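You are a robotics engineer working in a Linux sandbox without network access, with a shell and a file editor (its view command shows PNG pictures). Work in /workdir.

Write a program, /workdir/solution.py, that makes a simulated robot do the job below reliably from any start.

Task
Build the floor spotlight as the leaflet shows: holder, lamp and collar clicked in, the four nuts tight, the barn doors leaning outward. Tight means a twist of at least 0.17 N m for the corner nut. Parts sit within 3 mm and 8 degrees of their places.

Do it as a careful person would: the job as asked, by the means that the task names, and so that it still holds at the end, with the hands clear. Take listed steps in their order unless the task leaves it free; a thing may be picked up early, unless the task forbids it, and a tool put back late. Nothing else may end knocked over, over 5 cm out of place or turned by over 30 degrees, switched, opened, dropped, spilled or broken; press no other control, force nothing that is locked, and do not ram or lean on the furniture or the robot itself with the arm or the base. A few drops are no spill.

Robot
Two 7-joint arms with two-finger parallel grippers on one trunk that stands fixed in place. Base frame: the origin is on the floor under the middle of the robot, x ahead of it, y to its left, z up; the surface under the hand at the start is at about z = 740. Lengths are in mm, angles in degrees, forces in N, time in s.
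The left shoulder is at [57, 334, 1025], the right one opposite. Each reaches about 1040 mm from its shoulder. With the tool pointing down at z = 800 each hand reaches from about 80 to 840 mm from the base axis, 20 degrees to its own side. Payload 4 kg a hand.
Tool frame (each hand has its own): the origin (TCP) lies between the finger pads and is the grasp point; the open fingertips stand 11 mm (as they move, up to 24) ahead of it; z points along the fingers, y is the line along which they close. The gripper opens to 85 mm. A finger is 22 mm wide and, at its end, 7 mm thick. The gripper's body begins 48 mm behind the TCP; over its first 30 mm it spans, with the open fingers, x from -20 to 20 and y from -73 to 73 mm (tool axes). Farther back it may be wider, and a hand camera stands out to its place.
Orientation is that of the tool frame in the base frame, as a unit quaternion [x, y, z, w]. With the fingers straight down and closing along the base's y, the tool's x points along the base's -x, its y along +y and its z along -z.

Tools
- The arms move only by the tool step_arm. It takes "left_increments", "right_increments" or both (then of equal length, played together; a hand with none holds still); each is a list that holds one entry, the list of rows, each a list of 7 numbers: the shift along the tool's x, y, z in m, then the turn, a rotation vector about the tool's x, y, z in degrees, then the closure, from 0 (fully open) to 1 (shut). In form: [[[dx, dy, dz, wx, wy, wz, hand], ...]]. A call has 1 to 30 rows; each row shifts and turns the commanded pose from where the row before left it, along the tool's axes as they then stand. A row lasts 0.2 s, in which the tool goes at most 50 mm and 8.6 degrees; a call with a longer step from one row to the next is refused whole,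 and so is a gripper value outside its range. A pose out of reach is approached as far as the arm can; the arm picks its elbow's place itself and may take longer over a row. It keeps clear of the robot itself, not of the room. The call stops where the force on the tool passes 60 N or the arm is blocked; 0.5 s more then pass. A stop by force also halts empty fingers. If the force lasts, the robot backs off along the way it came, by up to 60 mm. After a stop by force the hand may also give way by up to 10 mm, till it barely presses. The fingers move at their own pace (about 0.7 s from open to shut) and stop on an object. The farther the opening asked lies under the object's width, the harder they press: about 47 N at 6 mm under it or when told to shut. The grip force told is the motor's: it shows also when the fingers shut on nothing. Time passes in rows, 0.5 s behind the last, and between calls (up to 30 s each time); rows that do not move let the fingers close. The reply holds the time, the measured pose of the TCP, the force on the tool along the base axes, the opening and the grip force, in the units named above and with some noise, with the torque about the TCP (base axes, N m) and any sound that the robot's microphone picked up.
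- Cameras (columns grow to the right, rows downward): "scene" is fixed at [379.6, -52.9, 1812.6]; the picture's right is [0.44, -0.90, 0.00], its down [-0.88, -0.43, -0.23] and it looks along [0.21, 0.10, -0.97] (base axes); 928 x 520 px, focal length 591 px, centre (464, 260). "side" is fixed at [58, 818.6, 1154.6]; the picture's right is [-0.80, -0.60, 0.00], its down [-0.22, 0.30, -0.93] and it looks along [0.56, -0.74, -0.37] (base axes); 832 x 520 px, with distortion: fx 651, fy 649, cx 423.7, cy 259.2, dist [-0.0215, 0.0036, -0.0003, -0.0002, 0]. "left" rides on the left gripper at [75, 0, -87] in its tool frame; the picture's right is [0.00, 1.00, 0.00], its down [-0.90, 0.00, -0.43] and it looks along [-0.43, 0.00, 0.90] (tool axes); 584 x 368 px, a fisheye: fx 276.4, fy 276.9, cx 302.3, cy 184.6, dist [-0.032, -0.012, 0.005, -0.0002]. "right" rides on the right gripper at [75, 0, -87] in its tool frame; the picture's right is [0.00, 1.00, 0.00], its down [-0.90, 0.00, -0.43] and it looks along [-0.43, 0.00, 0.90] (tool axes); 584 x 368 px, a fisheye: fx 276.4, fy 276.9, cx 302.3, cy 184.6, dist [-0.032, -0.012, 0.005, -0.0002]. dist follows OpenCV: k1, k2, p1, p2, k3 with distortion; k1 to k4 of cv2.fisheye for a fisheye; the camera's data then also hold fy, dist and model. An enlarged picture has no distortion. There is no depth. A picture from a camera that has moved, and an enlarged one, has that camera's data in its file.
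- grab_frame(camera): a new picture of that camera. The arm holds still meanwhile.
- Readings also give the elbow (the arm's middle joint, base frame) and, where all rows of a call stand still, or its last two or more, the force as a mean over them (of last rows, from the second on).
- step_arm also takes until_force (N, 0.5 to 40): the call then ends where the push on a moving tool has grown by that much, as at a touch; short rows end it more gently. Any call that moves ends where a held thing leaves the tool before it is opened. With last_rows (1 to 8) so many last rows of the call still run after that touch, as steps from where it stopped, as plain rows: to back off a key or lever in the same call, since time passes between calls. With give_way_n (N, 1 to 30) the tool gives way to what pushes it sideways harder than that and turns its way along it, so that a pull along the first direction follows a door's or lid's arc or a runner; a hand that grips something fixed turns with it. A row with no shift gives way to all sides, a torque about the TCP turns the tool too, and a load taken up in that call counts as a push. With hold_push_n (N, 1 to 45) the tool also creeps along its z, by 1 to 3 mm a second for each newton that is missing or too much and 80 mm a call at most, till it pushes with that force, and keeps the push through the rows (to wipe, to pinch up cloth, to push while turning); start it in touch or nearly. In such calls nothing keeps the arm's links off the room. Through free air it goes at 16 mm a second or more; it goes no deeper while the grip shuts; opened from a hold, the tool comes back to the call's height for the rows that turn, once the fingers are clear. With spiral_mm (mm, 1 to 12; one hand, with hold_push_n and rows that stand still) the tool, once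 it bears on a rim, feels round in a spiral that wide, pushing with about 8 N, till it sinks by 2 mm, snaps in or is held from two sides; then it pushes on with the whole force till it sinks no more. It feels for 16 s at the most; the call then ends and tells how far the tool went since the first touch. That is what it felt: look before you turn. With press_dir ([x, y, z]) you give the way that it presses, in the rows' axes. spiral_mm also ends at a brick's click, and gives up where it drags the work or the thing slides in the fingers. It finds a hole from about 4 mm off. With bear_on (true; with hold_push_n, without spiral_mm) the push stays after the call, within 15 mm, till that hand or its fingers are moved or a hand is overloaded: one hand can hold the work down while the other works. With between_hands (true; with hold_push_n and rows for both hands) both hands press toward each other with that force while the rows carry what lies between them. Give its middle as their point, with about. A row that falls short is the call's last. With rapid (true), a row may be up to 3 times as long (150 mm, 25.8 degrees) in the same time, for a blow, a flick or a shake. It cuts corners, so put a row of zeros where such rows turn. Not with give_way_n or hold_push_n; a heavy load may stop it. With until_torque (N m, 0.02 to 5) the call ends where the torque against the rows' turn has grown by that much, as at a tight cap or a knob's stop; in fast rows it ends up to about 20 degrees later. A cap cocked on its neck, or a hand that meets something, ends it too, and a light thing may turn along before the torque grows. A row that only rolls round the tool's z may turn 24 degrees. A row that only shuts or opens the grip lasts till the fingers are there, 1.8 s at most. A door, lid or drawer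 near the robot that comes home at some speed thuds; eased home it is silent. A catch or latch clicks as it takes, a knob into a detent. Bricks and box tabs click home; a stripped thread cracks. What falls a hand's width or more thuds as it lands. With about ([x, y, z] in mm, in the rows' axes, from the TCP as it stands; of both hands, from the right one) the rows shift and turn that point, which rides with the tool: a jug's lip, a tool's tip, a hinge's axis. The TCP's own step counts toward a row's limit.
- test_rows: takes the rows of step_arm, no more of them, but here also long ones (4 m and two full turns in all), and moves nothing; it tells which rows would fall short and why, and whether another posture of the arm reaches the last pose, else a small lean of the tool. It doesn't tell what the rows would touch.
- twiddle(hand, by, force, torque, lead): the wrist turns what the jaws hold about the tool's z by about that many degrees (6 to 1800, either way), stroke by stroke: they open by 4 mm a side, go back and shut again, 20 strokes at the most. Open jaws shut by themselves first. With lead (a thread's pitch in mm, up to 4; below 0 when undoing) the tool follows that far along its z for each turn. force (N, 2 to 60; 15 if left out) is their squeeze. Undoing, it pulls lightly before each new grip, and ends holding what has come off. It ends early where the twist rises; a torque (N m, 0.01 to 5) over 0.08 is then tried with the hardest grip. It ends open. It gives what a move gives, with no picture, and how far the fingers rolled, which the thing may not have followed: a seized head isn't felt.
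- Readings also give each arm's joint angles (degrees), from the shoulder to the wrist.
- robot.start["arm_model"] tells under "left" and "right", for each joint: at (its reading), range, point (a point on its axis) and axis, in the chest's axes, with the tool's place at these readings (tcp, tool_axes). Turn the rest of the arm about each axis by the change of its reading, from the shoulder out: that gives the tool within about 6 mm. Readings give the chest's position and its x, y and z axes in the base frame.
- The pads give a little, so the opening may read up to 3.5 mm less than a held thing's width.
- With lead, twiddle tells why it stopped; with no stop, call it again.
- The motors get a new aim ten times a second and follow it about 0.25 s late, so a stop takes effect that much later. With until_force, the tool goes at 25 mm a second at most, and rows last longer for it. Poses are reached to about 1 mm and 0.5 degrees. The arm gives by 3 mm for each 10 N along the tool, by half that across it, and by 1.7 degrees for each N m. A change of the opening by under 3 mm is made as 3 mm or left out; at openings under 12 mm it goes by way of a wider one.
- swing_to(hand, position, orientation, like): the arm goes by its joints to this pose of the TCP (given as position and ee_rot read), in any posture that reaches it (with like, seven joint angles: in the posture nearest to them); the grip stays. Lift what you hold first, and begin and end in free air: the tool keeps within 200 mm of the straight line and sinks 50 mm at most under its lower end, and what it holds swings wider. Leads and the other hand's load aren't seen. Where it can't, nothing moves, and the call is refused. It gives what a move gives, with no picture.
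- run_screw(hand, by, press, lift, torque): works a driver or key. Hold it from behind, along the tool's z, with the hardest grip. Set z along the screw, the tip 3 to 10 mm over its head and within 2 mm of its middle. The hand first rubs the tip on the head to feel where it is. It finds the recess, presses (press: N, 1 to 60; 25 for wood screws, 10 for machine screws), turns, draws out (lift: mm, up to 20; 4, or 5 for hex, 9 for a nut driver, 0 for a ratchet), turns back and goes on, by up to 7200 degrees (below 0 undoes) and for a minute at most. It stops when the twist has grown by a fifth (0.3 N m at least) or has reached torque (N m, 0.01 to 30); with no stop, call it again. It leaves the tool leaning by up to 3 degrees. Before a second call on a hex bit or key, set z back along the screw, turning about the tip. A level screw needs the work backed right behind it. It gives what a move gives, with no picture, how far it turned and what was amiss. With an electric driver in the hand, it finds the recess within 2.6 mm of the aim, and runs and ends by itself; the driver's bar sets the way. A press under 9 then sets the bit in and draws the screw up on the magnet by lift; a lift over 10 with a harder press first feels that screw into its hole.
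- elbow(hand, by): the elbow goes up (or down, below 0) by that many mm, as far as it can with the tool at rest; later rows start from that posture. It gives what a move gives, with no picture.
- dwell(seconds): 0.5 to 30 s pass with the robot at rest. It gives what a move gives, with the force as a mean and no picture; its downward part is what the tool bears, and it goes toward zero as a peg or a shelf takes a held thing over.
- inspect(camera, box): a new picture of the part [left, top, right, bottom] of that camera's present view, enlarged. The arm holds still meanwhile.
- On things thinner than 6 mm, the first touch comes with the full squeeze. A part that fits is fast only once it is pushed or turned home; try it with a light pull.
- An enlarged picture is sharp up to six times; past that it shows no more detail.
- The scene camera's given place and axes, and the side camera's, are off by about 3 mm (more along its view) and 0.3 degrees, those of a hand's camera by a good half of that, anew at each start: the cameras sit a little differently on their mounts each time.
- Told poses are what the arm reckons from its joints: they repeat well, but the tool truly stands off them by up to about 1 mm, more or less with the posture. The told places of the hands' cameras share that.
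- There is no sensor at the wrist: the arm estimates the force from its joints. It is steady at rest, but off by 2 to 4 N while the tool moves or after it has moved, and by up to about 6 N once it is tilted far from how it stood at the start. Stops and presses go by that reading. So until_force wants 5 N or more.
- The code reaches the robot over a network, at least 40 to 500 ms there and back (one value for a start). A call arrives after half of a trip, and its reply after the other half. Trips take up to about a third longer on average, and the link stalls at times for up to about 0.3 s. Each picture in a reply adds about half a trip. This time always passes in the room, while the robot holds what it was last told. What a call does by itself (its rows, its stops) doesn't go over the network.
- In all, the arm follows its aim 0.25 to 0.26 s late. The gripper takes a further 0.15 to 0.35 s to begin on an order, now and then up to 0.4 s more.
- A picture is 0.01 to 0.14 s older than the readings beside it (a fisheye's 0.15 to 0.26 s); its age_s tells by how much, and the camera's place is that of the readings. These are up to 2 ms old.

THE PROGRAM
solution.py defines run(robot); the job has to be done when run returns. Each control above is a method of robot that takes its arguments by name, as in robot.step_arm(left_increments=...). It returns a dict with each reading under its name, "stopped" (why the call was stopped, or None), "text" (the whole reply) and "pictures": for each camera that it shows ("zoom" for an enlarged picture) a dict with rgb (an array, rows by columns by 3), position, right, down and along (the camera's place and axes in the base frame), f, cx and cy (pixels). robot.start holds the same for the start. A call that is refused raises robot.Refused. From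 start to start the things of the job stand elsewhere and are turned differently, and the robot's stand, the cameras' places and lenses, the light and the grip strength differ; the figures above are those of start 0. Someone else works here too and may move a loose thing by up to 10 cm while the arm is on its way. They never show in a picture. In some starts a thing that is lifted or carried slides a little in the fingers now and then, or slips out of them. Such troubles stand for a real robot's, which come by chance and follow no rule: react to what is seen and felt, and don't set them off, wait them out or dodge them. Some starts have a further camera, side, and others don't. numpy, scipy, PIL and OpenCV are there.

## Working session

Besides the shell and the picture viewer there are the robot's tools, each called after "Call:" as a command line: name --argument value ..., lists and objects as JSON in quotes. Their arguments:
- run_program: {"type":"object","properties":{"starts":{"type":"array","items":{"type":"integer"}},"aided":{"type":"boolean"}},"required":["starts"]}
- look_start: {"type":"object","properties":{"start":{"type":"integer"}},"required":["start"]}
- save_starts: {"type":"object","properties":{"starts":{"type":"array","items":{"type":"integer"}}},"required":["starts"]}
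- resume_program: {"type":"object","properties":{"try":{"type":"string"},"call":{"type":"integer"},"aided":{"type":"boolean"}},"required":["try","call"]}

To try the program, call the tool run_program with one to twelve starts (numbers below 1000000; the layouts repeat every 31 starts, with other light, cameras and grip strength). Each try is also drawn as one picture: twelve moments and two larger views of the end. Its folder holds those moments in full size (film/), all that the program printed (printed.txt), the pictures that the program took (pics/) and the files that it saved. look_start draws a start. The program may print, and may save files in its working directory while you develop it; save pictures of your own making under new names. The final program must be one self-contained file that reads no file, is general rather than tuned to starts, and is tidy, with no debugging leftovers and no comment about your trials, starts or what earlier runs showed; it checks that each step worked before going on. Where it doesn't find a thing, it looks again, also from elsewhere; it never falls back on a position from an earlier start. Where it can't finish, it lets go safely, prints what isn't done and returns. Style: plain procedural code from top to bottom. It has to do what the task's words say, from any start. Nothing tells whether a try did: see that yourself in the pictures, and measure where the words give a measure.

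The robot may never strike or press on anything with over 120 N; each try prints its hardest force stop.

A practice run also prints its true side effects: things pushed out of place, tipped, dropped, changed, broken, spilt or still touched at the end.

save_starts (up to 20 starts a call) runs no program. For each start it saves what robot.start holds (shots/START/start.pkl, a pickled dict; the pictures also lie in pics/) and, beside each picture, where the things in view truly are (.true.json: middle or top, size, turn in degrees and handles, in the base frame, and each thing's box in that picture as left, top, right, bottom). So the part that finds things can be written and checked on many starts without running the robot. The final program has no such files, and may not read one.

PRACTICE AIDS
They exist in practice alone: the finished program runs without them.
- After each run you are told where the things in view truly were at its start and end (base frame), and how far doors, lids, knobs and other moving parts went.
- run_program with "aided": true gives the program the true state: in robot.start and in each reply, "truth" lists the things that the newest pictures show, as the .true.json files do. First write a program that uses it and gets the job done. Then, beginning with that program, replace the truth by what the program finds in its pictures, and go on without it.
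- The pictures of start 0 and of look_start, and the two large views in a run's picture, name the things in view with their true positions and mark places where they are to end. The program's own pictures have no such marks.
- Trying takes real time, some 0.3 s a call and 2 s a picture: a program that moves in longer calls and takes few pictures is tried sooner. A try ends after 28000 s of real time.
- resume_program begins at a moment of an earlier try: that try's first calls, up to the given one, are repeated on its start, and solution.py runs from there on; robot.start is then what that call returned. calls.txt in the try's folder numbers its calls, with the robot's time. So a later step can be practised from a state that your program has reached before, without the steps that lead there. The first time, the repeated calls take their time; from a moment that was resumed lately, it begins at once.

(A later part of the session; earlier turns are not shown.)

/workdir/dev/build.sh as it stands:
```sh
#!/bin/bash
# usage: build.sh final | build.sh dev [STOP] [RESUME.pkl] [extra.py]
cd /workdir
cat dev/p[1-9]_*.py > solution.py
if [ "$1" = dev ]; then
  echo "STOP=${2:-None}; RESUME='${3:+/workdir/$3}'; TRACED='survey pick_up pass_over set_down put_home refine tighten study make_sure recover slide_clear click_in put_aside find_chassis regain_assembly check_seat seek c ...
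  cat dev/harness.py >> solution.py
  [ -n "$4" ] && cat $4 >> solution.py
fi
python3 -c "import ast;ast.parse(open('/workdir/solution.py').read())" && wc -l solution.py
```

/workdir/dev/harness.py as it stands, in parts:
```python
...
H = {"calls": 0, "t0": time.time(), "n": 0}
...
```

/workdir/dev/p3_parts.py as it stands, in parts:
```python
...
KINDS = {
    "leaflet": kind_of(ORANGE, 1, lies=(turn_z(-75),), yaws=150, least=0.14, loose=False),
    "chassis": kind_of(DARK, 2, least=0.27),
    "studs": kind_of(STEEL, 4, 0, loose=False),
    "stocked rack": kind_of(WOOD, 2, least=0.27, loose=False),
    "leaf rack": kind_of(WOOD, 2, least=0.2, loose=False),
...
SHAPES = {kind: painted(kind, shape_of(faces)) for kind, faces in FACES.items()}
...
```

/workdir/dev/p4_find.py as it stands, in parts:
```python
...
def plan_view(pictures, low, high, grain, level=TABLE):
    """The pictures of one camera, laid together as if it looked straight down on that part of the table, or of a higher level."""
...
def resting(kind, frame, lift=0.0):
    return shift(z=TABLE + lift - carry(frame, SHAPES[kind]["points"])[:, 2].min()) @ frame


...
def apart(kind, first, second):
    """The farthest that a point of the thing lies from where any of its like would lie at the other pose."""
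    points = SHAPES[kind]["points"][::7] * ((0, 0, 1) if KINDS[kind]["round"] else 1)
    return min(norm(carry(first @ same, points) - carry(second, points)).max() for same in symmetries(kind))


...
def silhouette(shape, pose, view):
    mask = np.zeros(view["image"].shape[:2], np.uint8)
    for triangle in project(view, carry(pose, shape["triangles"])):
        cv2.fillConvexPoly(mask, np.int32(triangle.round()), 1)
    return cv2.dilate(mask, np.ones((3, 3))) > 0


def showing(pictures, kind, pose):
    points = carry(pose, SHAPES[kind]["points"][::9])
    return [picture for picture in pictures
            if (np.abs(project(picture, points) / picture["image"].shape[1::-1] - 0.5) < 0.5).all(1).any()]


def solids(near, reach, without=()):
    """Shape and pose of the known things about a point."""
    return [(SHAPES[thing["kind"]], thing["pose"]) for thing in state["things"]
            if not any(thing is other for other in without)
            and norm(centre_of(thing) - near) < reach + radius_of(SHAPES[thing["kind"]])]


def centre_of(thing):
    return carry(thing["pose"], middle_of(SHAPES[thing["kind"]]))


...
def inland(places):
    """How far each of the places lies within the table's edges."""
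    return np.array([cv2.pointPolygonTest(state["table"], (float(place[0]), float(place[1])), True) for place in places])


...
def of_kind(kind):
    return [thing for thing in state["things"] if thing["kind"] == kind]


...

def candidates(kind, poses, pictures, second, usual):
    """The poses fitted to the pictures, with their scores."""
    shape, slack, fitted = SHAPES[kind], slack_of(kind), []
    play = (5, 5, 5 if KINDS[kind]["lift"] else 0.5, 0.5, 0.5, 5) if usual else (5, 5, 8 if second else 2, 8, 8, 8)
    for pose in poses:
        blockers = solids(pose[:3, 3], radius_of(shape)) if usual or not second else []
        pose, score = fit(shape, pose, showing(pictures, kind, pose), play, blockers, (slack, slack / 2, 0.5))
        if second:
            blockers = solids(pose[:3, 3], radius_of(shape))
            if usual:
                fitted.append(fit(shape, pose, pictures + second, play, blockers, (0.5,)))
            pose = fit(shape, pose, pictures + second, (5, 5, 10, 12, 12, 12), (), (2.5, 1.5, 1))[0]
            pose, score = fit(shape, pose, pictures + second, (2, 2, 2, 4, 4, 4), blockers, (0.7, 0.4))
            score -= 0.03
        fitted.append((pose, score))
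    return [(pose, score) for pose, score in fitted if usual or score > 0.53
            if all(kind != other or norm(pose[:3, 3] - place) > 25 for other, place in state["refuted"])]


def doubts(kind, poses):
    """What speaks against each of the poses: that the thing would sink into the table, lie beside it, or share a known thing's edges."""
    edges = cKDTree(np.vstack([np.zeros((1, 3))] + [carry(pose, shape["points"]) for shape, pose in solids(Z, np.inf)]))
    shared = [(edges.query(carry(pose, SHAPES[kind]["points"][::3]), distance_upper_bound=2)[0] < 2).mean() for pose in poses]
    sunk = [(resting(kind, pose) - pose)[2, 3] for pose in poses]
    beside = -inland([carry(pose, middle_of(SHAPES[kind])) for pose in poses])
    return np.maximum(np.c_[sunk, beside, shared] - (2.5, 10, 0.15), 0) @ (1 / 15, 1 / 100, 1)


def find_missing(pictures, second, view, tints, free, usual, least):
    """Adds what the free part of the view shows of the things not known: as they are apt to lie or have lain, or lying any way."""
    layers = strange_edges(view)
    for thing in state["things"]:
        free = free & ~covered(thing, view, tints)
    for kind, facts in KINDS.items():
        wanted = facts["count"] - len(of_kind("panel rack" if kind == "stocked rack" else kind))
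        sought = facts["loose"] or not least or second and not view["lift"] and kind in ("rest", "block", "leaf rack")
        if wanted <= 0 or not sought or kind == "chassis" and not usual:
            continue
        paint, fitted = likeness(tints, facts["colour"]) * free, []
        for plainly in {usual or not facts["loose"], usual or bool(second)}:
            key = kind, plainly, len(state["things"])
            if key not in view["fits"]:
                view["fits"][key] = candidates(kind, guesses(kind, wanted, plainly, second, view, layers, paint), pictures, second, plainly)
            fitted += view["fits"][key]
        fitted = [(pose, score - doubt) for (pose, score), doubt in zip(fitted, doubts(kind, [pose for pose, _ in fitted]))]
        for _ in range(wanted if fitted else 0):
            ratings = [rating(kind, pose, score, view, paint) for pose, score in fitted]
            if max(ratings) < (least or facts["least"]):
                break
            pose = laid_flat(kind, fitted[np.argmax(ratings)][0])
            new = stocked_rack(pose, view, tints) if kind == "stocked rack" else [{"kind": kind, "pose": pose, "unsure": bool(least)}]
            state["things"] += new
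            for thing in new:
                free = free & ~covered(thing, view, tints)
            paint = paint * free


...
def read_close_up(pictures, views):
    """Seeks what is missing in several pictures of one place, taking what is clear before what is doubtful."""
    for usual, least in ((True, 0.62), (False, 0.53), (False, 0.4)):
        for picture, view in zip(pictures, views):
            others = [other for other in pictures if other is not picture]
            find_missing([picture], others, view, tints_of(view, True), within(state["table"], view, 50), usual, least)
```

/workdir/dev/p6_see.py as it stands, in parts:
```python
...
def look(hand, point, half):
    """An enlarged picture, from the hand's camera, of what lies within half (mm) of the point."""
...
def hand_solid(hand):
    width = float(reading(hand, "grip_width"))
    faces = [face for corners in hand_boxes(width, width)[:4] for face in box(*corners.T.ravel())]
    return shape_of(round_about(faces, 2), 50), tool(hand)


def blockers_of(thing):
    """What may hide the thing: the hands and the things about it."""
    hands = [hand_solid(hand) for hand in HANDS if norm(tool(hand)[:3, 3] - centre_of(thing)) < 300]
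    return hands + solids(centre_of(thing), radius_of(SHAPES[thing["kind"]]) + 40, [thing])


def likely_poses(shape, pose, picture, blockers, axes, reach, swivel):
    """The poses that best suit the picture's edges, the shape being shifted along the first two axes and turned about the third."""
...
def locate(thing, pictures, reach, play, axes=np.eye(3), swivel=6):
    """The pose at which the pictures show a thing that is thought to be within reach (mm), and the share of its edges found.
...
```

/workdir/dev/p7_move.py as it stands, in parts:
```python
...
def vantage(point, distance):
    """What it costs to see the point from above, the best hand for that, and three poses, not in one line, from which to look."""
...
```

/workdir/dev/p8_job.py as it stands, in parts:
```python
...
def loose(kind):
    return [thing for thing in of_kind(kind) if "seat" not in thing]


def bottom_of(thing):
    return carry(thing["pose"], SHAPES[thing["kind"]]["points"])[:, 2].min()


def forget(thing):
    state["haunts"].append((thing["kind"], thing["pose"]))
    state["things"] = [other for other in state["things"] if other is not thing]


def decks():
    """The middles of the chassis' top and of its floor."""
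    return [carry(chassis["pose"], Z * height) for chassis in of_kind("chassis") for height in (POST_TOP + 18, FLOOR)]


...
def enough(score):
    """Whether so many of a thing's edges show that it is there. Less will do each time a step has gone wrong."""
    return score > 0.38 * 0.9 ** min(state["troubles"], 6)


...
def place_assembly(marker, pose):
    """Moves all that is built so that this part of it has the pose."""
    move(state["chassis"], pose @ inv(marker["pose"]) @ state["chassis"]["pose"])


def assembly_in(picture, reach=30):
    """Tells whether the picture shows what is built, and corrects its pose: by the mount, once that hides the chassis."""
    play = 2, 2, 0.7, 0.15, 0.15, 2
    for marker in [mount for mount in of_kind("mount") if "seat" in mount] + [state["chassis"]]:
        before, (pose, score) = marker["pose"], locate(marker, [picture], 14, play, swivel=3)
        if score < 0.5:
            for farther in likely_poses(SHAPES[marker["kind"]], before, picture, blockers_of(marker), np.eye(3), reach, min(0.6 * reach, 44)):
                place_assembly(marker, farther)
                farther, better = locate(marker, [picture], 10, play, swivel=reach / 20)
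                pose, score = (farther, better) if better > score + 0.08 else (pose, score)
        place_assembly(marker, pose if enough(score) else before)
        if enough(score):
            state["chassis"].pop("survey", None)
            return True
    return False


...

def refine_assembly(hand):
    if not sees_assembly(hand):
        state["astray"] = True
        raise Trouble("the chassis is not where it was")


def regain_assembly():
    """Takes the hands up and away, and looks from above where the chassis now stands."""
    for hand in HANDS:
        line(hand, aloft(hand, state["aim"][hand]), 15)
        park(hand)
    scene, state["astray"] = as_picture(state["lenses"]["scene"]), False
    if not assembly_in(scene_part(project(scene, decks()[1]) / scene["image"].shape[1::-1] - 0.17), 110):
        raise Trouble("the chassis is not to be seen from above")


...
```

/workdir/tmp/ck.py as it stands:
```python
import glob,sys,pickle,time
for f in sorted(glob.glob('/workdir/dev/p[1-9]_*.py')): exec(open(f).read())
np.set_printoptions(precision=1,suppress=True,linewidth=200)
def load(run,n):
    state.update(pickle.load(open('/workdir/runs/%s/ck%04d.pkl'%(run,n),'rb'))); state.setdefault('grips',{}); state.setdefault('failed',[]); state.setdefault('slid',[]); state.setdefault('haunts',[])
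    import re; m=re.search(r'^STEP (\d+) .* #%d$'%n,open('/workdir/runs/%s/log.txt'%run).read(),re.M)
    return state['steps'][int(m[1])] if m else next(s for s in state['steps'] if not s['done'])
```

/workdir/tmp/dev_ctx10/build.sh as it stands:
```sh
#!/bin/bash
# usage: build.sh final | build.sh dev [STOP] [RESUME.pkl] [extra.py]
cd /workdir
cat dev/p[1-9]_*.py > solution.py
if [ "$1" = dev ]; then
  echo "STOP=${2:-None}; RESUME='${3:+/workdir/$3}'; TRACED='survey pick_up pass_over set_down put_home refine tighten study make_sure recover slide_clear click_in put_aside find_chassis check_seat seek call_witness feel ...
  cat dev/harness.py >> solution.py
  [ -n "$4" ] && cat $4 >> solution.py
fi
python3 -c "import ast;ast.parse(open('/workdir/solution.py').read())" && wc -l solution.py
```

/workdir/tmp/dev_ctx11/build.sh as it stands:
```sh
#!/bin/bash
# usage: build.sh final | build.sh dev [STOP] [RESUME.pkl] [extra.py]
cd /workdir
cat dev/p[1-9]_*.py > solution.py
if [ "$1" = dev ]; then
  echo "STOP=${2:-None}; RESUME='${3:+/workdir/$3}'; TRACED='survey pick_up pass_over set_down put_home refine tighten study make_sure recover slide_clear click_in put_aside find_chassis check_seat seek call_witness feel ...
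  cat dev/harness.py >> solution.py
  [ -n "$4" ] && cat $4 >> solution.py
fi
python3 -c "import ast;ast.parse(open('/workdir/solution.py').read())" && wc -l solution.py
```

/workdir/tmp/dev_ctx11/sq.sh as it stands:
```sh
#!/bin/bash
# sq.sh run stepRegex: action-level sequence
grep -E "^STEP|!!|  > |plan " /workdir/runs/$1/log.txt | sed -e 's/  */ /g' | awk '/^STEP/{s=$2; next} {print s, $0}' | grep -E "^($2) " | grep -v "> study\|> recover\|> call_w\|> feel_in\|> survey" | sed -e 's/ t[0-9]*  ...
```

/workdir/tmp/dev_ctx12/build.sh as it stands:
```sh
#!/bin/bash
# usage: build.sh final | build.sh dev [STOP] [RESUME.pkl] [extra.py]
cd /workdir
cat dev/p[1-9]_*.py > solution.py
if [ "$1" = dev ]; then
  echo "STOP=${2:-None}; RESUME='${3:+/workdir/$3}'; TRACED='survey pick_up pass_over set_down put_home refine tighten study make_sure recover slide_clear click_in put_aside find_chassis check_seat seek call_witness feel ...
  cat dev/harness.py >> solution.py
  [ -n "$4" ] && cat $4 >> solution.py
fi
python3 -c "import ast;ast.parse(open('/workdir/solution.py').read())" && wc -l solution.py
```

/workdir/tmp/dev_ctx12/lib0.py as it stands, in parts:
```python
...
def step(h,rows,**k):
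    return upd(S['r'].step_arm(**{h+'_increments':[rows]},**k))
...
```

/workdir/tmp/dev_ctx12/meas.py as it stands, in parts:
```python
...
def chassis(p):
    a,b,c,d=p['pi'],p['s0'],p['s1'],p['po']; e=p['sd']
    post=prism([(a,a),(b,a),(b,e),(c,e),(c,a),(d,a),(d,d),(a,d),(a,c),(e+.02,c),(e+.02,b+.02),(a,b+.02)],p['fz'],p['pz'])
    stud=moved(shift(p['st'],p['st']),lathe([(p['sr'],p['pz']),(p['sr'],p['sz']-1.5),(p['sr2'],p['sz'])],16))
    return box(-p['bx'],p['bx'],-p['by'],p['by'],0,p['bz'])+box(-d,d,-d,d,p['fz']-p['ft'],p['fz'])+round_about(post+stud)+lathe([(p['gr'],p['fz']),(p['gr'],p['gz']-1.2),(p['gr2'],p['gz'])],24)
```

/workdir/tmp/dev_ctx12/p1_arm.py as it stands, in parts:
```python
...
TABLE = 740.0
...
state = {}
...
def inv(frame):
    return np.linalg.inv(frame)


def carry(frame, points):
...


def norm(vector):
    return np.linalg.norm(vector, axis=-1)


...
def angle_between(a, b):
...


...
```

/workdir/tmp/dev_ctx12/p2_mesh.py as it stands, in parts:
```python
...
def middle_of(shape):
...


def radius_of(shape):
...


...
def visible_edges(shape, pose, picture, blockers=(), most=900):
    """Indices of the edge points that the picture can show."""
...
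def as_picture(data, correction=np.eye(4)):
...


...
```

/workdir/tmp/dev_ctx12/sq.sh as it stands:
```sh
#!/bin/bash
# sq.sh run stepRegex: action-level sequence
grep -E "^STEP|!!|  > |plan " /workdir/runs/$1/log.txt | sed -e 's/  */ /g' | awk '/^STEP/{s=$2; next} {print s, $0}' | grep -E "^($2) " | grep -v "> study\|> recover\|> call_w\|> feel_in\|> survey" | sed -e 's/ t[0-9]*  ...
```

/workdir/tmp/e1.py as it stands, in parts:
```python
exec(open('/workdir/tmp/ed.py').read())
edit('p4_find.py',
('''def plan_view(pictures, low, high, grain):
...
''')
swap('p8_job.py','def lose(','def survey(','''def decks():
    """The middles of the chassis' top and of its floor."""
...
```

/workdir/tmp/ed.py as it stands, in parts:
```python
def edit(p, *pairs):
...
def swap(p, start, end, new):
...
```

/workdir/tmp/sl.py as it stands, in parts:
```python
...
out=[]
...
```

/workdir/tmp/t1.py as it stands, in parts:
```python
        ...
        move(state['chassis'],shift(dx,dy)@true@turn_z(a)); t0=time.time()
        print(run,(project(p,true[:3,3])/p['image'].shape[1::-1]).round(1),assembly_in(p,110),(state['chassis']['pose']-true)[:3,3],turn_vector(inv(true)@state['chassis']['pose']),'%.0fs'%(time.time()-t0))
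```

```bash
cd /workdir && export OMP_NUM_THREADS=1 OPENBLAS_NUM_THREADS=1; python3 - <<'E'
exec(open('/workdir/tmp/ed.py').read())
swap('p8_job.py','def assembly_in','def refine_assembly','''def assembly_in(picture, marker, reach):
    """Tells whether the picture shows that part of what is built, and corrects the pose of the whole by it."""
    before, play = marker["pose"], (2, 2, 0.7, 0.15, 0.15, 2)
    pose, score = locate(marker, [picture], 14, play, swivel=3)
    if score < 0.5 or reach > 30:
        for farther in likely_poses(SHAPES[marker["kind"]], before, picture, blockers_of(marker), np.eye(3), reach, min(0.6 * reach, 44)):
            place_assembly(marker, farther)
            farther, better = locate(marker, [picture], 10, play, swivel=reach / 20)
            pose, score = (farther, better) if better > score + 0.08 else (pose, score)
    place_assembly(marker, pose if enough(score) else before)
    state["chassis"].pop("survey", None)
    return enough(score)


def sees_assembly(hand):
    """Looks at what is built from where the hand is: at the mount, once that hides the chassis."""
    picture, mounts = look(hand, carry(state["chassis"]["pose"], Z * 90), 105), [mount for mount in of_kind("mount") if "seat" in mount]
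    return any(assembly_in(picture, marker, 30) for marker in mounts + [state["chassis"]])


''')
edit('p8_job.py',('- 0.17), 110):','- 0.17), state["chassis"], 110):'))
E
sed -i "s/assembly_in(p,110)/assembly_in(p,state['chassis'],110)/" tmp/t1.py; python3 tmp/t1.py | cut -c1-80; dev/sq.sh 042_start252 "6" 2000; dev/sq.sh 042_start273 "0" 1500; dev/sq.sh 042_start257 "14" 900; dev/sq.sh 042_start259 "13" 600
```

```text
038_start241 [0.5 0.5] True [-4.   2.6 -0.2] [ 0.   0.  -0.1] 1s
038_start241 [0.5 0.5] True [-3.9  2.6 -0.2] [ 0.   0.  -0.1] 1s
038_start241 [0.5 0.5] True [-4.7  2.7 -0.1] [ 0.  -0.  -0.1] 1s
038_start244 [0.5 0.4] True [ 0.9 -0.7  0.2] [-0.2  0.1 -0.1] 1s
038_start244 [0.5 0.4] True [ 0.9 -0.8  0.3] [-0.2  0.1 -0.1] 1s
038_start244 [0.5 0.4] True [ 1.  -0.7  0.2] [-0.2  0.1 -0.1] 1s
037_start203 [0.6 0.4] True [-4.3  0.3 -0.3] [-0.1  0.1  0.2] 1s
037_start203 [0.6 0.4] True [-4.3  0.3 -0.3] [-0.1  0.1  0.1] 1s
037_start203 [0.6 0.4] True [-4.4  0.2 -0.2] [-0.1  0.1  0.2] 1s
037_start208 [0.5 0.6] True [2.7 4.4 0.1] [0.  0.  0.2] 1s
037_start208 [0.5 0.6] True [2.7 4.4 0.1] [-0.1  0.1  0.2] 1s
037_start208 [0.5 0.6] True [2.8 4.4 0.1] [-0.1  0.1  0.2] 1s
plan 1.8 l L0 w3 g25 gc0.7 last:l L0 w3 g15 gc0.7;refine #1064;plan -1.2 l L0 w3 g25 gc0.7 last:l L0 w3 g15 gc0.7;pick_up #1066;plan 0.0 last:l L0 w3 g15 gc0.7;put_home #1075;check_seat #1098;!! is not in its seat;!! is not in its seat;plan 1.8 l L2 w3 g24 gc0.7 last:l L0 w3 g15 gc0.7;refine #1111;plan -1.2 l L2 w3 g24 gc0.7 last:l L0 w3 g15 gc0.7;pick_up #1113;plan 0.0 last:l L0 w3 g15 gc0.7;put_home #1122;check_seat #1146;!! is not in its seat;!! is not in its seat;plan 1.8 l L2 w3 g24 gc0.7 last:l L0 w3 g15 gc0.7;refine #1159;plan -1.2 l L2 w3 g24 gc0.7 last:l L0 w3 g15 gc0.7;pick_up #1161;plan 0.0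 last:l L0 w3 g15 gc0.7;put_home #1170;check_seat #1195;!! is not in its seat;!! is not in its seat;plan 1.8 l L1 w3 g24 gc0.7 last:l L0 w3 g15 gc0.7;refine #1208;plan -1.2 l L2 w3 g24 gc0.7 last:l L0 w3 g15 gc0.7;pick_up #1210;plan 0.0 last:l L0 w3 g15 gc0.7;put_home #1219;check_seat #1243;!! is not in its seat;!! is not in its seat;plan 1.8 l L1 w3 g24 gc0.7 last:l L0 w3 g15 gc0.7;refine #1256;plan -1.2 l L1 w3 g24 gc0.7 last:l L0 w3 g15 gc0.7;pick_up #1258;plan 0.0 last:l L0 w3 g15 gc0.7;put_home #1267;check_seat #1292;!! is not in its seat;!! is not in its seat;plan 1.8 l L1 w3 g24 gc0.7 last:l L0 w3 g15 gc0.7;refine #1305;plan -1.2 l L1 w3 g24 gc0.7 last:l L0 w3 g15 gc0.7;pick_up #1307;plan 0.0 last:l L0 w3 g16 gc0.7;put_home #1316;check_seat #1340;!! is not in its seat;!! is not in its seat;plan 1.8 l L1 w3 g24 gc0.7 last:l L0 w3 g15 gc0.7;refine #1353;plan -1.2 l L1 w3 g24 gc0.7 last:l L0 w3 g15 gc0.7;pick_up #1355;plan 0.0 last:l L0 w3 g16 gc0.7;put_home #1364;check_seat #1389;!! is not in its seat;!! is not in its seat;plan 1.8 l L1 w3 g24 gc0.7 last:l L0 w3 g15 gc0.7;refine #1402;plan -1.2 l L1 w3 g24 gc0.7 last:l L0 w3 g15 gc0.7;pick_up #1404;plan 0.0 last:l L0 w3 g15 gc0.7;put_home #1413;check_seat #1437;!! is not in its seat;!! is not in its seat;plan 1.8 l L1 w3 g24 gc0.7 last:l L0 w3 g15 gc0.7;refine #1450;plan -1.2 l L1 w3 g24 gc0.7 last:l L0 w3 g15 gc0.

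seek #29;make_sure #114;plan 1.9 l L0 w24 g5 gc0.5 last:l L0 w24 g7 gc0.5;refine #136;plan -0.8 l L8 w24 g6 gc0.5 last:l L8 w24 g5 gc0.5;pick_up #138;plan 0.0 last:l L8 w24 g5 gc0.5;put_home #149;!!DROP holder d53 z184 #151;!! dropped;!! the holder is not where it was;make_sure #205;plan inf;make_sure #224;plan inf;make_sure #239;plan inf;make_sure #253;plan inf;make_sure #267;plan inf;make_sure #281;plan inf;make_sure #296;!! the holder is not where it was;make_sure #352;plan inf;make_sure #372;plan inf;make_sure #386;plan inf;

plan 2.1 l L0 w82 g25 gc0.8 last:l L0 w82 g11 gc0.8;refine #661;plan -0.9 l L0 w82 g25 gc0.8 last:l L0 w82 g11 gc0.8;pick_up #663;plan 0.0 last:l L0 w82 g12 gc0.8;put_home #674;!!DROP collar d191 z140 #676;!! dropped;!! the collar is not where it was;make_sure #694;plan 2.1 l L7 w82 g25 gc0.8 last:l L0 w82 g11 gc0.8;refine #718;plan -0.9 l L7 w82 g25 gc0.8 last:l L0 w82 g11 gc0.8;pick_up #720;plan 0.0 last:l L0 w82 g10 gc0.8;put_home #731;!!DROP collar d72 z184 #733;!! dropped;!! the collar is not where it was;make_sure #769;plan inf;make_sure #783;plan inf;make_sure #797;plan inf;make_sure #812;plan inf;make_sure #827;plan inf;make_sure #841;plan inf;make_sure #855;plan inf;make_sure #870;plan inf;

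plan 2.4 r L0 w54 g22 gc0.8 last:r L0 w54 g5 gc0.8;refine #572;plan -0.6 r L0 w54 g22 gc0.8 last:r L0 w54 g5 gc0.8;pick_up #574;plan 0.0 last:r L0 w54 g5 gc0.8;put_home #585;!!DROP lens d347 z82 #587;!! dropped;!! the lens is not where it was;make_sure #605;plan 8.1 r L8 w54 g24 gc0.5 taken w54;refine #622;plan 5.1 r L7 w54 g25 gc0.5 taken w54;pick_up #624;plan 5.0 r L180 w54 g0 gc0.5 taken w54;pass_over #635;!!DROP lens d59 z202 #637;!! dropped;!! the lens is not where it was;make_sure #659;plan inf;make_sure #674;plan inf;make_sure #688;plan inf;make_sure #702;plan inf;make_sure #716;plan in
```

```bash
cd /workdir && export OMP_NUM_THREADS=1 OPENBLAS_NUM_THREADS=1; ONE=1 K=1 python3 tmp/st2.py 042/257:769 042/259:659 042/273:205 2>&1 | cut -c1-150 | grep "^0\|->"
```

```text
042/257:769 ['collar']
  -> [('collar', array([540.8, 181.8, 809.6]), 105)] 16s
042/259:659 ['lens']
  -> [('lens', array([564.4, -60.1, 855.4]), 171)] 1s
042/273:205 ['filter', 'lens', 'holder']
  -> [('holder', array([598. , -75.9, 760.5]), 82)] 26s
```

View /workdir/tmp/m.png

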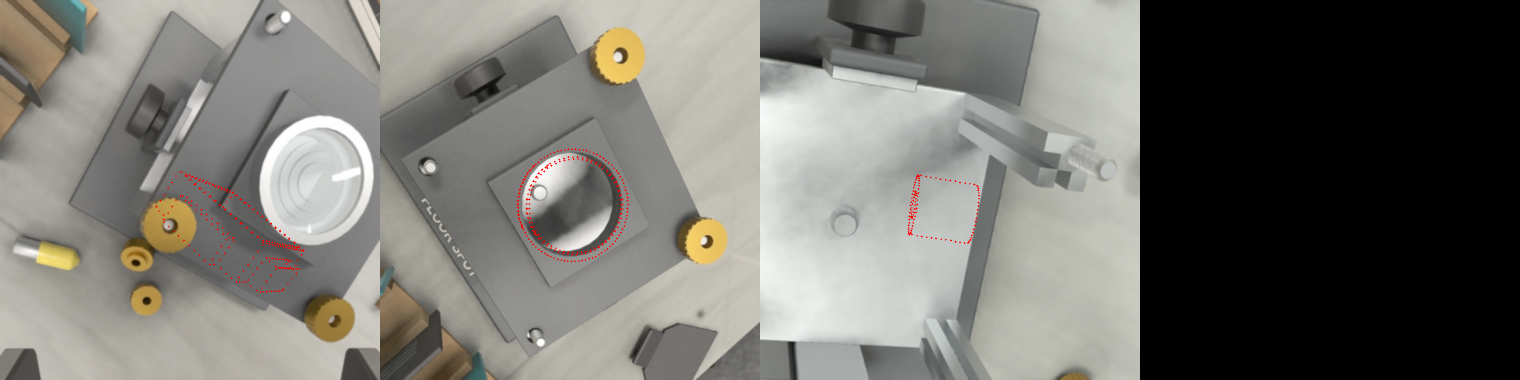

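```bash
cd /workdir && sed -n 121,188p dev/p2_mesh.py; sed -n 211,226p dev/p1_arm.py; grep -n -A10 "^def through" dev/p1_arm.py; python3 tmp/sl.py '03[678]' | cut -c1-110 | head -60
```

```text
def measure_edges(picture, points, tangents, reach):
    """For each edge point: the offsets (mm) and strengths of the picture's edges beside it,
    and the direction in space along which the offsets count."""
    pixels = project(picture, points)
    along = project(picture, points + tangents * 0.1) - pixels
    rays = points - picture["pose"][:3, 3]
    sideways = unit(np.cross(rays, tangents))
    foreshortened = norm(np.cross(unit(rays), tangents)) < 0.25
    along = unit(along)
    across = along[:, ::-1] * (-1, 1)
    scale = ((project(picture, points + sideways * 0.1) - pixels) * across).sum(1) * 10
    steps = int(reach * np.median(np.abs(scale))) + 4
    offsets = np.arange(-steps, steps + 1)
    spots = pixels[:, None, None] + offsets[None, :, None, None] * across[:, None, None] \
        + np.array([-2.5, 0, 2.5])[None, None, :, None] * along[:, None, None]
    profile = sample(picture["image"], spots).mean(2)
    slope = norm(profile[:, 2:] - profile[:, :-2])
    before, here, after = slope[:, :-2], slope[:, 1:-1], slope[:, 2:]
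    contrast = (here - 1.5) / (profile[:, 2:-2].mean(2) + 25)
    strength = np.where((here > before) & (here >= after), np.clip(contrast, 0, None), 0)
    strength = strength ** 2 / (strength ** 2 + 0.07 ** 2) * ~foreshortened[:, None]
    place = offsets[2:-2] + 0.5 * (after - before) / np.maximum(2 * here - before - after, 1e-6)
    best = np.argsort(-strength, axis=1)[:, :5]
    found = np.take_along_axis(np.clip(place, -steps, steps), best, 1) / np.where(np.abs(scale) < 1e-3, 1, scale)[:, None]
    return found, np.take_along_axis(strength, best, 1), sideways


def nudged(pose, pivot, change):
    """The pose shifted by change[:3] and turned about the pivot by change[3:], in base axes."""
    return shift(*(pivot + change[:3])) @ turn(change[3:]) @ shift(*-pivot) @ pose


def fit(shape, pose, pictures, play, blockers=(), widths=(1.5, 0.7, 0.3), axes=np.eye(3), prior=None):
    """Moves the pose till the shape's edges lie on the pictures' edges.

    play: how far the pose is expected to lie off the prior, along and about the given axes (mm, degrees).
    Returns the pose and the share of the edges that were found."""
    prior = pose if prior is None else prior
    middle = middle_of(shape)
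    basis = np.kron(np.eye(2), axes)
    stiffness = basis @ np.diag(1 / np.square(play)) @ basis.T
    score = 0.0
    for width in widths:
        pivot, parts = carry(pose, middle), []
        for picture in pictures:
            chosen = visible_edges(shape, pose, picture, blockers)
            if len(chosen) > 5:
                points = carry(pose, shape["points"][chosen])
                found, strength, sideways = measure_edges(picture, points, shape["tangents"][chosen] @ pose[:3, :3].T, 3 * width)
                grain = norm(points - picture["pose"][:3, 3]) / picture["f"]
                parts.append((found, strength, np.c_[sideways, np.radians(np.cross(points - pivot, sideways))], grain))
        if not parts:
            return pose, 0.0
        found, strength, jacobian, grain = (np.concatenate(column) for column in zip(*parts))
        strayed = np.r_[pivot - carry(prior, middle), turn_vector(pose @ inv(prior))]
        change = np.zeros(6)
        for spread in np.geomspace(width, width * 0.45, 6):
            spreads = np.hypot(spread, 0.5 * grain)[:, None]
            misses = found - (jacobian @ change)[:, None]
            likely = strength * np.exp(-0.5 * (misses / spreads) ** 2)
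            weights = likely / (likely.sum(1, keepdims=True) + 0.15) / (8 * spreads ** 2)
            normal = jacobian.T @ (jacobian * weights.sum(1, keepdims=True))
            change = np.linalg.solve(normal + stiffness, jacobian.T @ (weights * found).sum(1) - stiffness @ strayed)
        pose = nudged(pose, pivot, change)
        misses = (found - (jacobian @ change)[:, None]) / np.hypot(0.3, 0.8 * grain)[:, None]
        score = float((strength * np.exp(-0.5 * misses ** 2)).max(1).sum() / max(len(found), 25))
    return pose, score
def raise_elbow(hand):
    """Brings the elbow back up, where the plans take it to be."""
    if reading(hand, "elbow")[2] < elbow_for(hand, tool(hand))[2] - 12:
        call("elbow", hand=hand, by=200)
        state["aim"][hand] = tool(hand)


def arc(hand, start, end):
    """Poses from start to end along which the joints turn evenly, the wrist unwinding from how it now stands."""
    first, last = joints_for(hand, start), joints_for(hand, end)
    actual = reading(hand, "joint angles")[4:] * (SIDE[hand], 1, SIDE[hand])
    first[3:] = actual + min((wrap(wrist - actual) for wrist in (first[3:], first[3:] * (1, -1, 1) + (180, 0, 180))), key=norm)
    fine = [pose_for(hand, joints) for joints in np.linspace(first, last, 25)]
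    lengths = np.cumsum([0] + [rows_between(a, b) for a, b in zip(fine, fine[1:])])
    parts = np.interp(np.linspace(0, lengths[-1], int(lengths[-1]) + 2), lengths, np.linspace(0, 1, 25))
    return [pose_for(hand, first + (last - first) * part) for part in parts[1:-1]] + [end]
164:def through(poses, stride):
165-    return [pose for start, end in zip(poses, poses[1:]) for pose in straight(start, end, stride)]
166-
167-
168-def rows_for(hand, path):
169-    steps = [inv(before) @ after for before, after in zip(path, path[1:])]
170-    return {hand + "_increments": [[np.r_[step[:3, 3] / 1000, turn_vector(step), state["closure"][hand]].tolist() for step in steps]]}
171-
172-
173-def can_follow(hand, poses):
174-    """Whether the arm gets through the poses from the posture that it has."""
036_128 ring d429 z70; lens d421 z74; colla d1 z163; leaf d212 z69
036_133 nut d283 z190; nut d124 z182; colla d1 z165; leaf d373 z158
036_135 colla d2 z163
036_139 lamp d265 z26; colla d1 z162
036_149 refle d396 z78; lens d3 z254
036_150 mount d237 z31; colla d1 z162
036_153 nut d205 z56; colla d1 z163
036_154 colla d2 z165; leaf d189 z187; leaf d142 z308; leaf d432 z63
036_171 colla d131 z147; colla d1 z172; leaf d180 z59
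037_186 colla d0 z162
037_187 colla d1 z162
037_189 colla d1 z163; leaf d318 z82
037_191 colla d3 z181; leaf d480 z68; leaf d397 z63
037_192 plain d180 z127; colla d154 z178; colla d1 z163; leaf d244 z116; leaf d218 z106
037_193 colla d1 z162
037_199 colla d0 z164
037_200 mount d145 z179; colla d1 z163
037_203 lamp d16 z107; colla d1 z163
037_204 ring d306 z184; plain d178 z128; colla d1 z162; leaf d292 z99
037_208 louvr d202 z128; mount d1 z144; colla d1 z162
037_209 ring d465 z66; colla d282 z70; colla d1 z163
038_219 colla d1 z162
038_225 colla d1 z162
038_227 colla d2 z165; colla d2 z162
038_229 colla d1 z163
038_236 ring d379 z73; colla d175 z120; colla d1 z164; leaf d376 z82
038_237 louvr d210 z129; colla d2 z162
038_238 colla d1 z161
038_239 colla d1 z163; leaf d273 z30
038_240 mount d245 z77; nut d140 z141; colla d1 z163
038_241 mount d167 z125; nut d149 z153
038_244 mount d228 z76; mount d65 z183
```

```bash
cd /workdir && export OMP_NUM_THREADS=1 OPENBLAS_NUM_THREADS=1; python3 - <<'E'
exec(open('/workdir/tmp/ed.py').read())
swap('p4_find.py','def doubts','def find_missing','''def doubt_about(kind, pose, pictures):
    """What speaks against the pose: that the thing would sink into the table, lie beside it, share the edges
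    of known things or be mostly hidden by them."""
    shape = SHAPES[kind]
    others = solids(pose[:3, 3], 2 * radius_of(shape))
    edges = cKDTree(np.vstack([np.zeros((1, 3))] + [carry(place, other["points"]) for other, place in others]))
    shared = (edges.query(carry(pose, shape["points"][::3]), distance_upper_bound=2)[0] < 2).mean()
    bare, whole = (sum(len(visible_edges(shape, pose, picture, blockers, 5000)) for picture in pictures) for blockers in (others, ()))
    faults = (resting(kind, pose) - pose)[2, 3], -inland([carry(pose, middle_of(shape))])[0], shared, (whole - bare) / (whole + 1)
    return np.maximum(np.subtract(faults, (2.5, 10, 0.15, 0.5)), 0) @ (1 / 15, 1 / 100, 1, KINDS[kind]["loose"])


''')
swap('p4_find.py','    return [(pose, score) for pose, score in fitted if usual','def doubt_about','''    return [(pose, score - doubt_about(kind, pose, showing(pictures + second, kind, pose))) for pose, score in fitted
            if score > (0.14 if usual else 0.53) and all(kind != other or norm(pose[:3, 3] - place) > 25 for other, place in state["refuted"])]


''')
edit('p4_find.py',('''        fitted = [(pose, score - doubt) for (pose, score), doubt in zip(fitted, doubts(kind, [pose for pose, _ in fitted]))]
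''',''))
s=open('/workdir/dev/p4_find.py').read(); i=s.index('def candidates'); j=s.index('def doubt_about'); k=s.index('def find_missing'); open('/workdir/dev/p4_find.py','w').write(s[:i]+s[j:k]+s[i:j]+s[k:])
E
grep -n -A12 "^def visible_edges" dev/p2_mesh.py; (ONE=1 K=1 python3 tmp/st2.py 042/257:769 042/259:659 042/273:205 042/273:500 2>&1 | cut -c1-150 | grep "^0\|->" > tmp/a.txt & ONE=1 K=1 python3 tmp/st2.py 042/255:1115 042/255:314 042/252:139 042/258:88 2>&1 | cut -c1-150 | grep "^0\|->"; wait; cat tmp/a.txt)
```

```text
82:def visible_edges(shape, pose, picture, blockers=(), most=900):
83-    """Indices of the edge points that the picture can show."""
84-    eye = carry(inv(pose), picture["pose"][:3, 3])
85-    front = np.einsum("ijk,ik->ij", shape["normals"], eye - shape["points"]) > 0
86-    chosen = np.flatnonzero(np.where(shape["sharp"], front.any(1), front[:, 0] != front[:, 1]))
87-    pixels = project(picture, carry(pose, shape["points"][chosen]))
88-    height, width = picture["image"].shape[:2]
89-    chosen = chosen[((pixels > 4) & (pixels < (width - 5, height - 5))).all(1)]
90-    chosen = chosen[::len(chosen) // most + 1]
91-    lifted = shape["points"] + 0.06 * shape["normals"].sum(1)
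92-    for other, other_pose in ((shape, pose), *blockers):
93-        into = inv(other_pose)
94-        chosen = chosen[~hidden(carry(into, picture["pose"][:3, 3]), carry(into @ pose, lifted[chosen]), other)]
042/255:1115 ['reflector', 'louvred panel']
  -> [('louvred panel', array([517.8,   1.3, 791.6]), 90), ('louvred panel', array([643.1,  26.5, 788.7]), 4)] 31s
042/255:314 ['reflector']
  -> [('reflector', array([592.7, -30.9, 788.6]), 1)] 9s
042/252:139 ['holder']
  -> [('holder', array([496., 277., 786.]), 0)] 9s
042/258:88 ['holder']
  -> [('holder', array([573.2, 132.8, 786.7]), 0)] 7s
042/257:769 ['collar']
  -> [('collar', array([540.8, 181.8, 809.6]), 105)] 25s
042/259:659 ['lens']
  -> [] 14s
042/273:205 ['filter', 'lens', 'holder']
  -> [] 17s
042/273:500 ['filter', 'lens', 'reflector']
  -> [('reflector', array([585.4, -56.9, 789.6]), 178)] 44s
```

```bash
cd /workdir && export OMP_NUM_THREADS=1 OPENBLAS_NUM_THREADS=1; sed -i 's/@ (1 \/ 15, 1 \/ 100, 1, KINDS\[kind\]\["loose"\])/@ (1 \/ 15, 1 \/ 100, 1, 1.5 * KINDS[kind]["loose"])/' dev/p4_find.py; ONE=1 K=1 python3 tmp/st2.py 042/257:769 | cut -c1-150 | tail -4; cat > tmp/st3.py <<'E'
# regression: replay all make_sure studies of runs, compare with what the run found (next checkpoint)
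import sys,os,re; runs=sys.argv[1:]
exec(open('/workdir/tmp/ck.py').read())
sys.path.insert(0,'/workdir/tmp'); import sv
tot=0
for run in runs:
    log=open(f'/workdir/runs/{run}/log.txt').read(); cks=sorted(int(f[2:6]) for f in os.listdir('/workdir/runs/'+run) if f.startswith('ck')); lines={int(l.split()[0]):l for l in open(f'/workdir/runs/{run}/calls.txt') if 'inspect' in l}
    for n in [int(x) for x in re.findall(r'> make_sure #(\d+)',log)][:9]:
        nxt=[c for c in cks if c>n]; cs=[c for c in lines if c>n][:3]
        if not nxt or len(cs)<3 or cs[2]>nxt[0]: continue
        load(run,nxt[0]); after=state['things']; step=load(run,n)
        thing=next(t for t in loose(step['kind']) if t.get('unsure')); forget(thing); point=centre_of(thing); sh=SHAPES[thing['kind']]; half=radius_of(sh)+55 if int(run[:3])>38 else 100
        b=bottom_of(thing); point[2]=b if b>TABLE+5 and norm((point-decks()[0])[:2])<110 else TABLE
        hand='left' if 'left' in lines[cs[0]] else vantage(point+10*Z,max(180,1.8*half))[1]; pictures=[as_picture(sv.pic(run,c),state['correction'][hand]) for c in cs]; views=[]; state['readings'][hand+'_grip_width']=85
        for p in pictures:
            views.append(plan_view([p],point[:2]-half,point[:2]+half,1.0,point[2])); t=p['pose']@inv(state['correction'][hand])@inv(state['lenses'][hand]['mount'])
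            views[-1]['image'][silhouette(hand_solid(hand)[0],t,views[-1])]=0
        known=len(state['things']); t0=time.time(); read_close_up(pictures,views); tot+=1
        new,old=state['things'][known:],after[known:]; d=lambda L:[(t['kind'],*centre_of(t).round().astype(int).tolist(),round(angle_between(t['pose'][:3,2],Z))) for t in L]
        if len(new)!=len(old) or any(min([apart(t['kind'],t['pose'],o['pose']) for o in old if o['kind']==t['kind']],default=99)>3 for t in new): print(run,n,'new',d(new),'old',d(old),'%.0fs'%(time.time()-t0),flush=True)
print(tot)
E
(timeout 500 python3 tmp/st3.py 038_start{219,225,227,229,236,237} > tmp/a.txt 2>&1 & timeout 500 python3 tmp/st3.py 038_start{238,239,240,247} 037_start{192,208,203}; wait; cat tmp/a.txt)
```

```text
    False 0.4 collar 0.05/0.06@524,236,792 t0
    False 0.4 collar 0.36/0.39@540,181,809 t105
    False 0.4 collar 0.09/0.12@533,200,817 t105
  -> [] 23s
Traceback (most recent call last):
  File "/workdir/tmp/st3.py", line 12, in <module>
    thing=next(t for t in loose(step['kind']) if t.get('unsure')); forget(thing); point=centre_of(thing); sh=SHAPES[thing['kind']]; half=radius_of(sh)+55 if int(run[:3])>38 else 100
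StopIterationTraceback (most recent call last):
  File "/workdir/tmp/st3.py", line 12, in <module>
    thing=next(t for t in loose(step['kind']) if t.get('unsure')); forget(thing); point=centre_of(thing); sh=SHAPES[thing['kind']]; half=radius_of(sh)+55 if int(run[:3])>38 else 100
StopIteration
```

```bash
cd /workdir && export OMP_NUM_THREADS=1 OPENBLAS_NUM_THREADS=1; sed -i "s/m=re.search(/m=re.findall(/; s/int(m\[1\])/int(m[-1])/" tmp/ck.py; (timeout 400 python3 tmp/st3.py 038_start{219,225,227,229,236,237} > tmp/a.txt 2>&1 & timeout 400 python3 tmp/st3.py 038_start{238,239,240,247} 037_start{192,208,203}; wait; cat tmp/a.txt) | cut -c1-220
```

```text
037_start192 1337 new [('leaf', 672, -97, 748, 104), ('rest', 700, -88, 744, 0)] old [('leaf', 672, -97, 748, 104)] 2s
037_start192 1434 new [('leaf', 672, -97, 748, 104), ('rest', 700, -88, 744, 0)] old [('leaf', 672, -97, 748, 104)] 2s
037_start208 1103 new [('filter', 731, -310, 752, 0), ('rest', 661, -263, 744, 0)] old [('filter', 731, -310, 752, 0)] 2s
037_start203 1271 new [('leaf', 673, -128, 744, 114), ('rest', 718, -26, 744, 0)] old [('leaf', 673, -128, 744, 114)] 11s
58
44
```

```bash
cd /workdir && cat tmp/x_g.py tmp/x_t.py | head -12; cat > tmp/x_u.py <<'E'
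LIMIT=420
MOST=6
ONLY={277:[8,13]}
_pick=pick_up
def pick_up(thing,way):
    _pick(thing,way)
    if thing["kind"]=="lens" and not H.get("once"): H["once"]=state["astray"]=True
E
dev/build.sh dev "" "" tmp/x_u.py
```

```text
LIMIT=5400
MOST=12
LIMIT=4000
MOST=11
START=int(os.getcwd().split("start")[-1]); RNG=np.random.default_rng(START)
ONLY={START:[0,1,2,3,4,6,8] if START%3==0 else [8,9,10,13,14,15,16,17,18]}
NDROP=lambda step: 0 if step["kind"]=="mount" and START%3 else 2
_rows_for=rows_for
def rows_for(hand,path):
    r=_rows_for(hand,path)
    if H.get("drop") is not None and np.allclose(path[-1],H["drop"],atol=1e-6):
        for row in r[hand+"_increments"][0][-3:]: row[6]=float(np.clip(1-(state["hold"]["grip"]["width"]+10)/85,0,1))
2559 solution.py
```

Call:
run_program --starts '[277]' --aided true

```text
start 277: the program ran to its end; ended at 179 s after 139 calls; force stops 0; side effects: none; picture: runs/043_start277/film.png
truly, at the start (base frame, mm): spotlight chassis middle [577.0, -114.0, 806.0], turned 179.0 degrees; reflector middle [818.0, 159.0, 755.0], turned -25.0 degrees; spill ring middle [855.0, 297.0, 750.0], turned 1.0 degrees; louvred panel middle [565.0, 54.0, 786.0], turned -98.0 degrees; plain panel middle [607.0, 48.0, 786.0], turned -98.0 degrees; louvred panel middle [648.0, 42.0, 786.0], turned -98.0 degrees; plain panel middle [690.0, 37.0, 786.0], turned -98.0 degrees; lens mount middle [744.0, -361.0, 755.0], turned 8.0 degrees; stepped lens middle [859.0, -474.0, 749.0], turned -72.0 degrees; amber filter middle [471.0, -358.0, 752.0], turned -42.0 degrees; barn door leaf middle [501.0, 225.0, 744.0], turned -126.0 degrees; barn door leaf middle [599.0, 312.0, 744.0], turned -127.0 degrees; barn door leaf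 middle [684.0, 341.0, 744.0], turned 177.0 degrees; barn door leaf middle [813.0, 78.0, 752.0], turned -170.0 degrees; lamp holder middle [741.0, -70.0, 752.0], turned 117.0 degrees; lamp capsule middle [783.0, -211.0, 747.0], turned 122.0 degrees
truly, at the end (base frame, mm): spotlight chassis middle [577.0, -114.0, 806.0], turned 179.0 degrees; reflector middle [818.0, 159.0, 755.0], turned -25.0 degrees; spill ring middle [855.0, 297.0, 750.0], turned 1.0 degrees; louvred panel middle [565.0, 54.0, 786.0], turned -98.0 degrees; plain panel middle [607.0, 48.0, 786.0], turned -98.0 degrees; louvred panel middle [648.0, 42.0, 786.0], turned -98.0 degrees; plain panel middle [690.0, 37.0, 786.0], turned -98.0 degrees; lens mount middle [578.0, -114.0, 861.0], turned -1.0 degrees; stepped lens middle [578.0, -113.0, 870.0], turned -102.0 degrees; amber filter middle [471.0, -358.0, 752.0], turned -42.0 degrees; barn door leaf middle [501.0, 225.0, 744.0], turned -126.0 degrees; barn door leaf middle [599.0, 312.0, 744.0], turned -127.0 degrees; barn door leaf middle [684.0, 341.0, 744.0], turned 177.0 degrees; barn door leaf middle [813.0, 78.0, 752.0], turned -170.0 degrees; lamp holder middle [741.0, -70.0, 752.0], turned 117.0 degrees; lamp capsule middle [783.0, -211.0, 747.0], turned 122.0 degrees
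The spotlight is built.
calls 139 sim 179 real 168 cpu 17 steps 20
```

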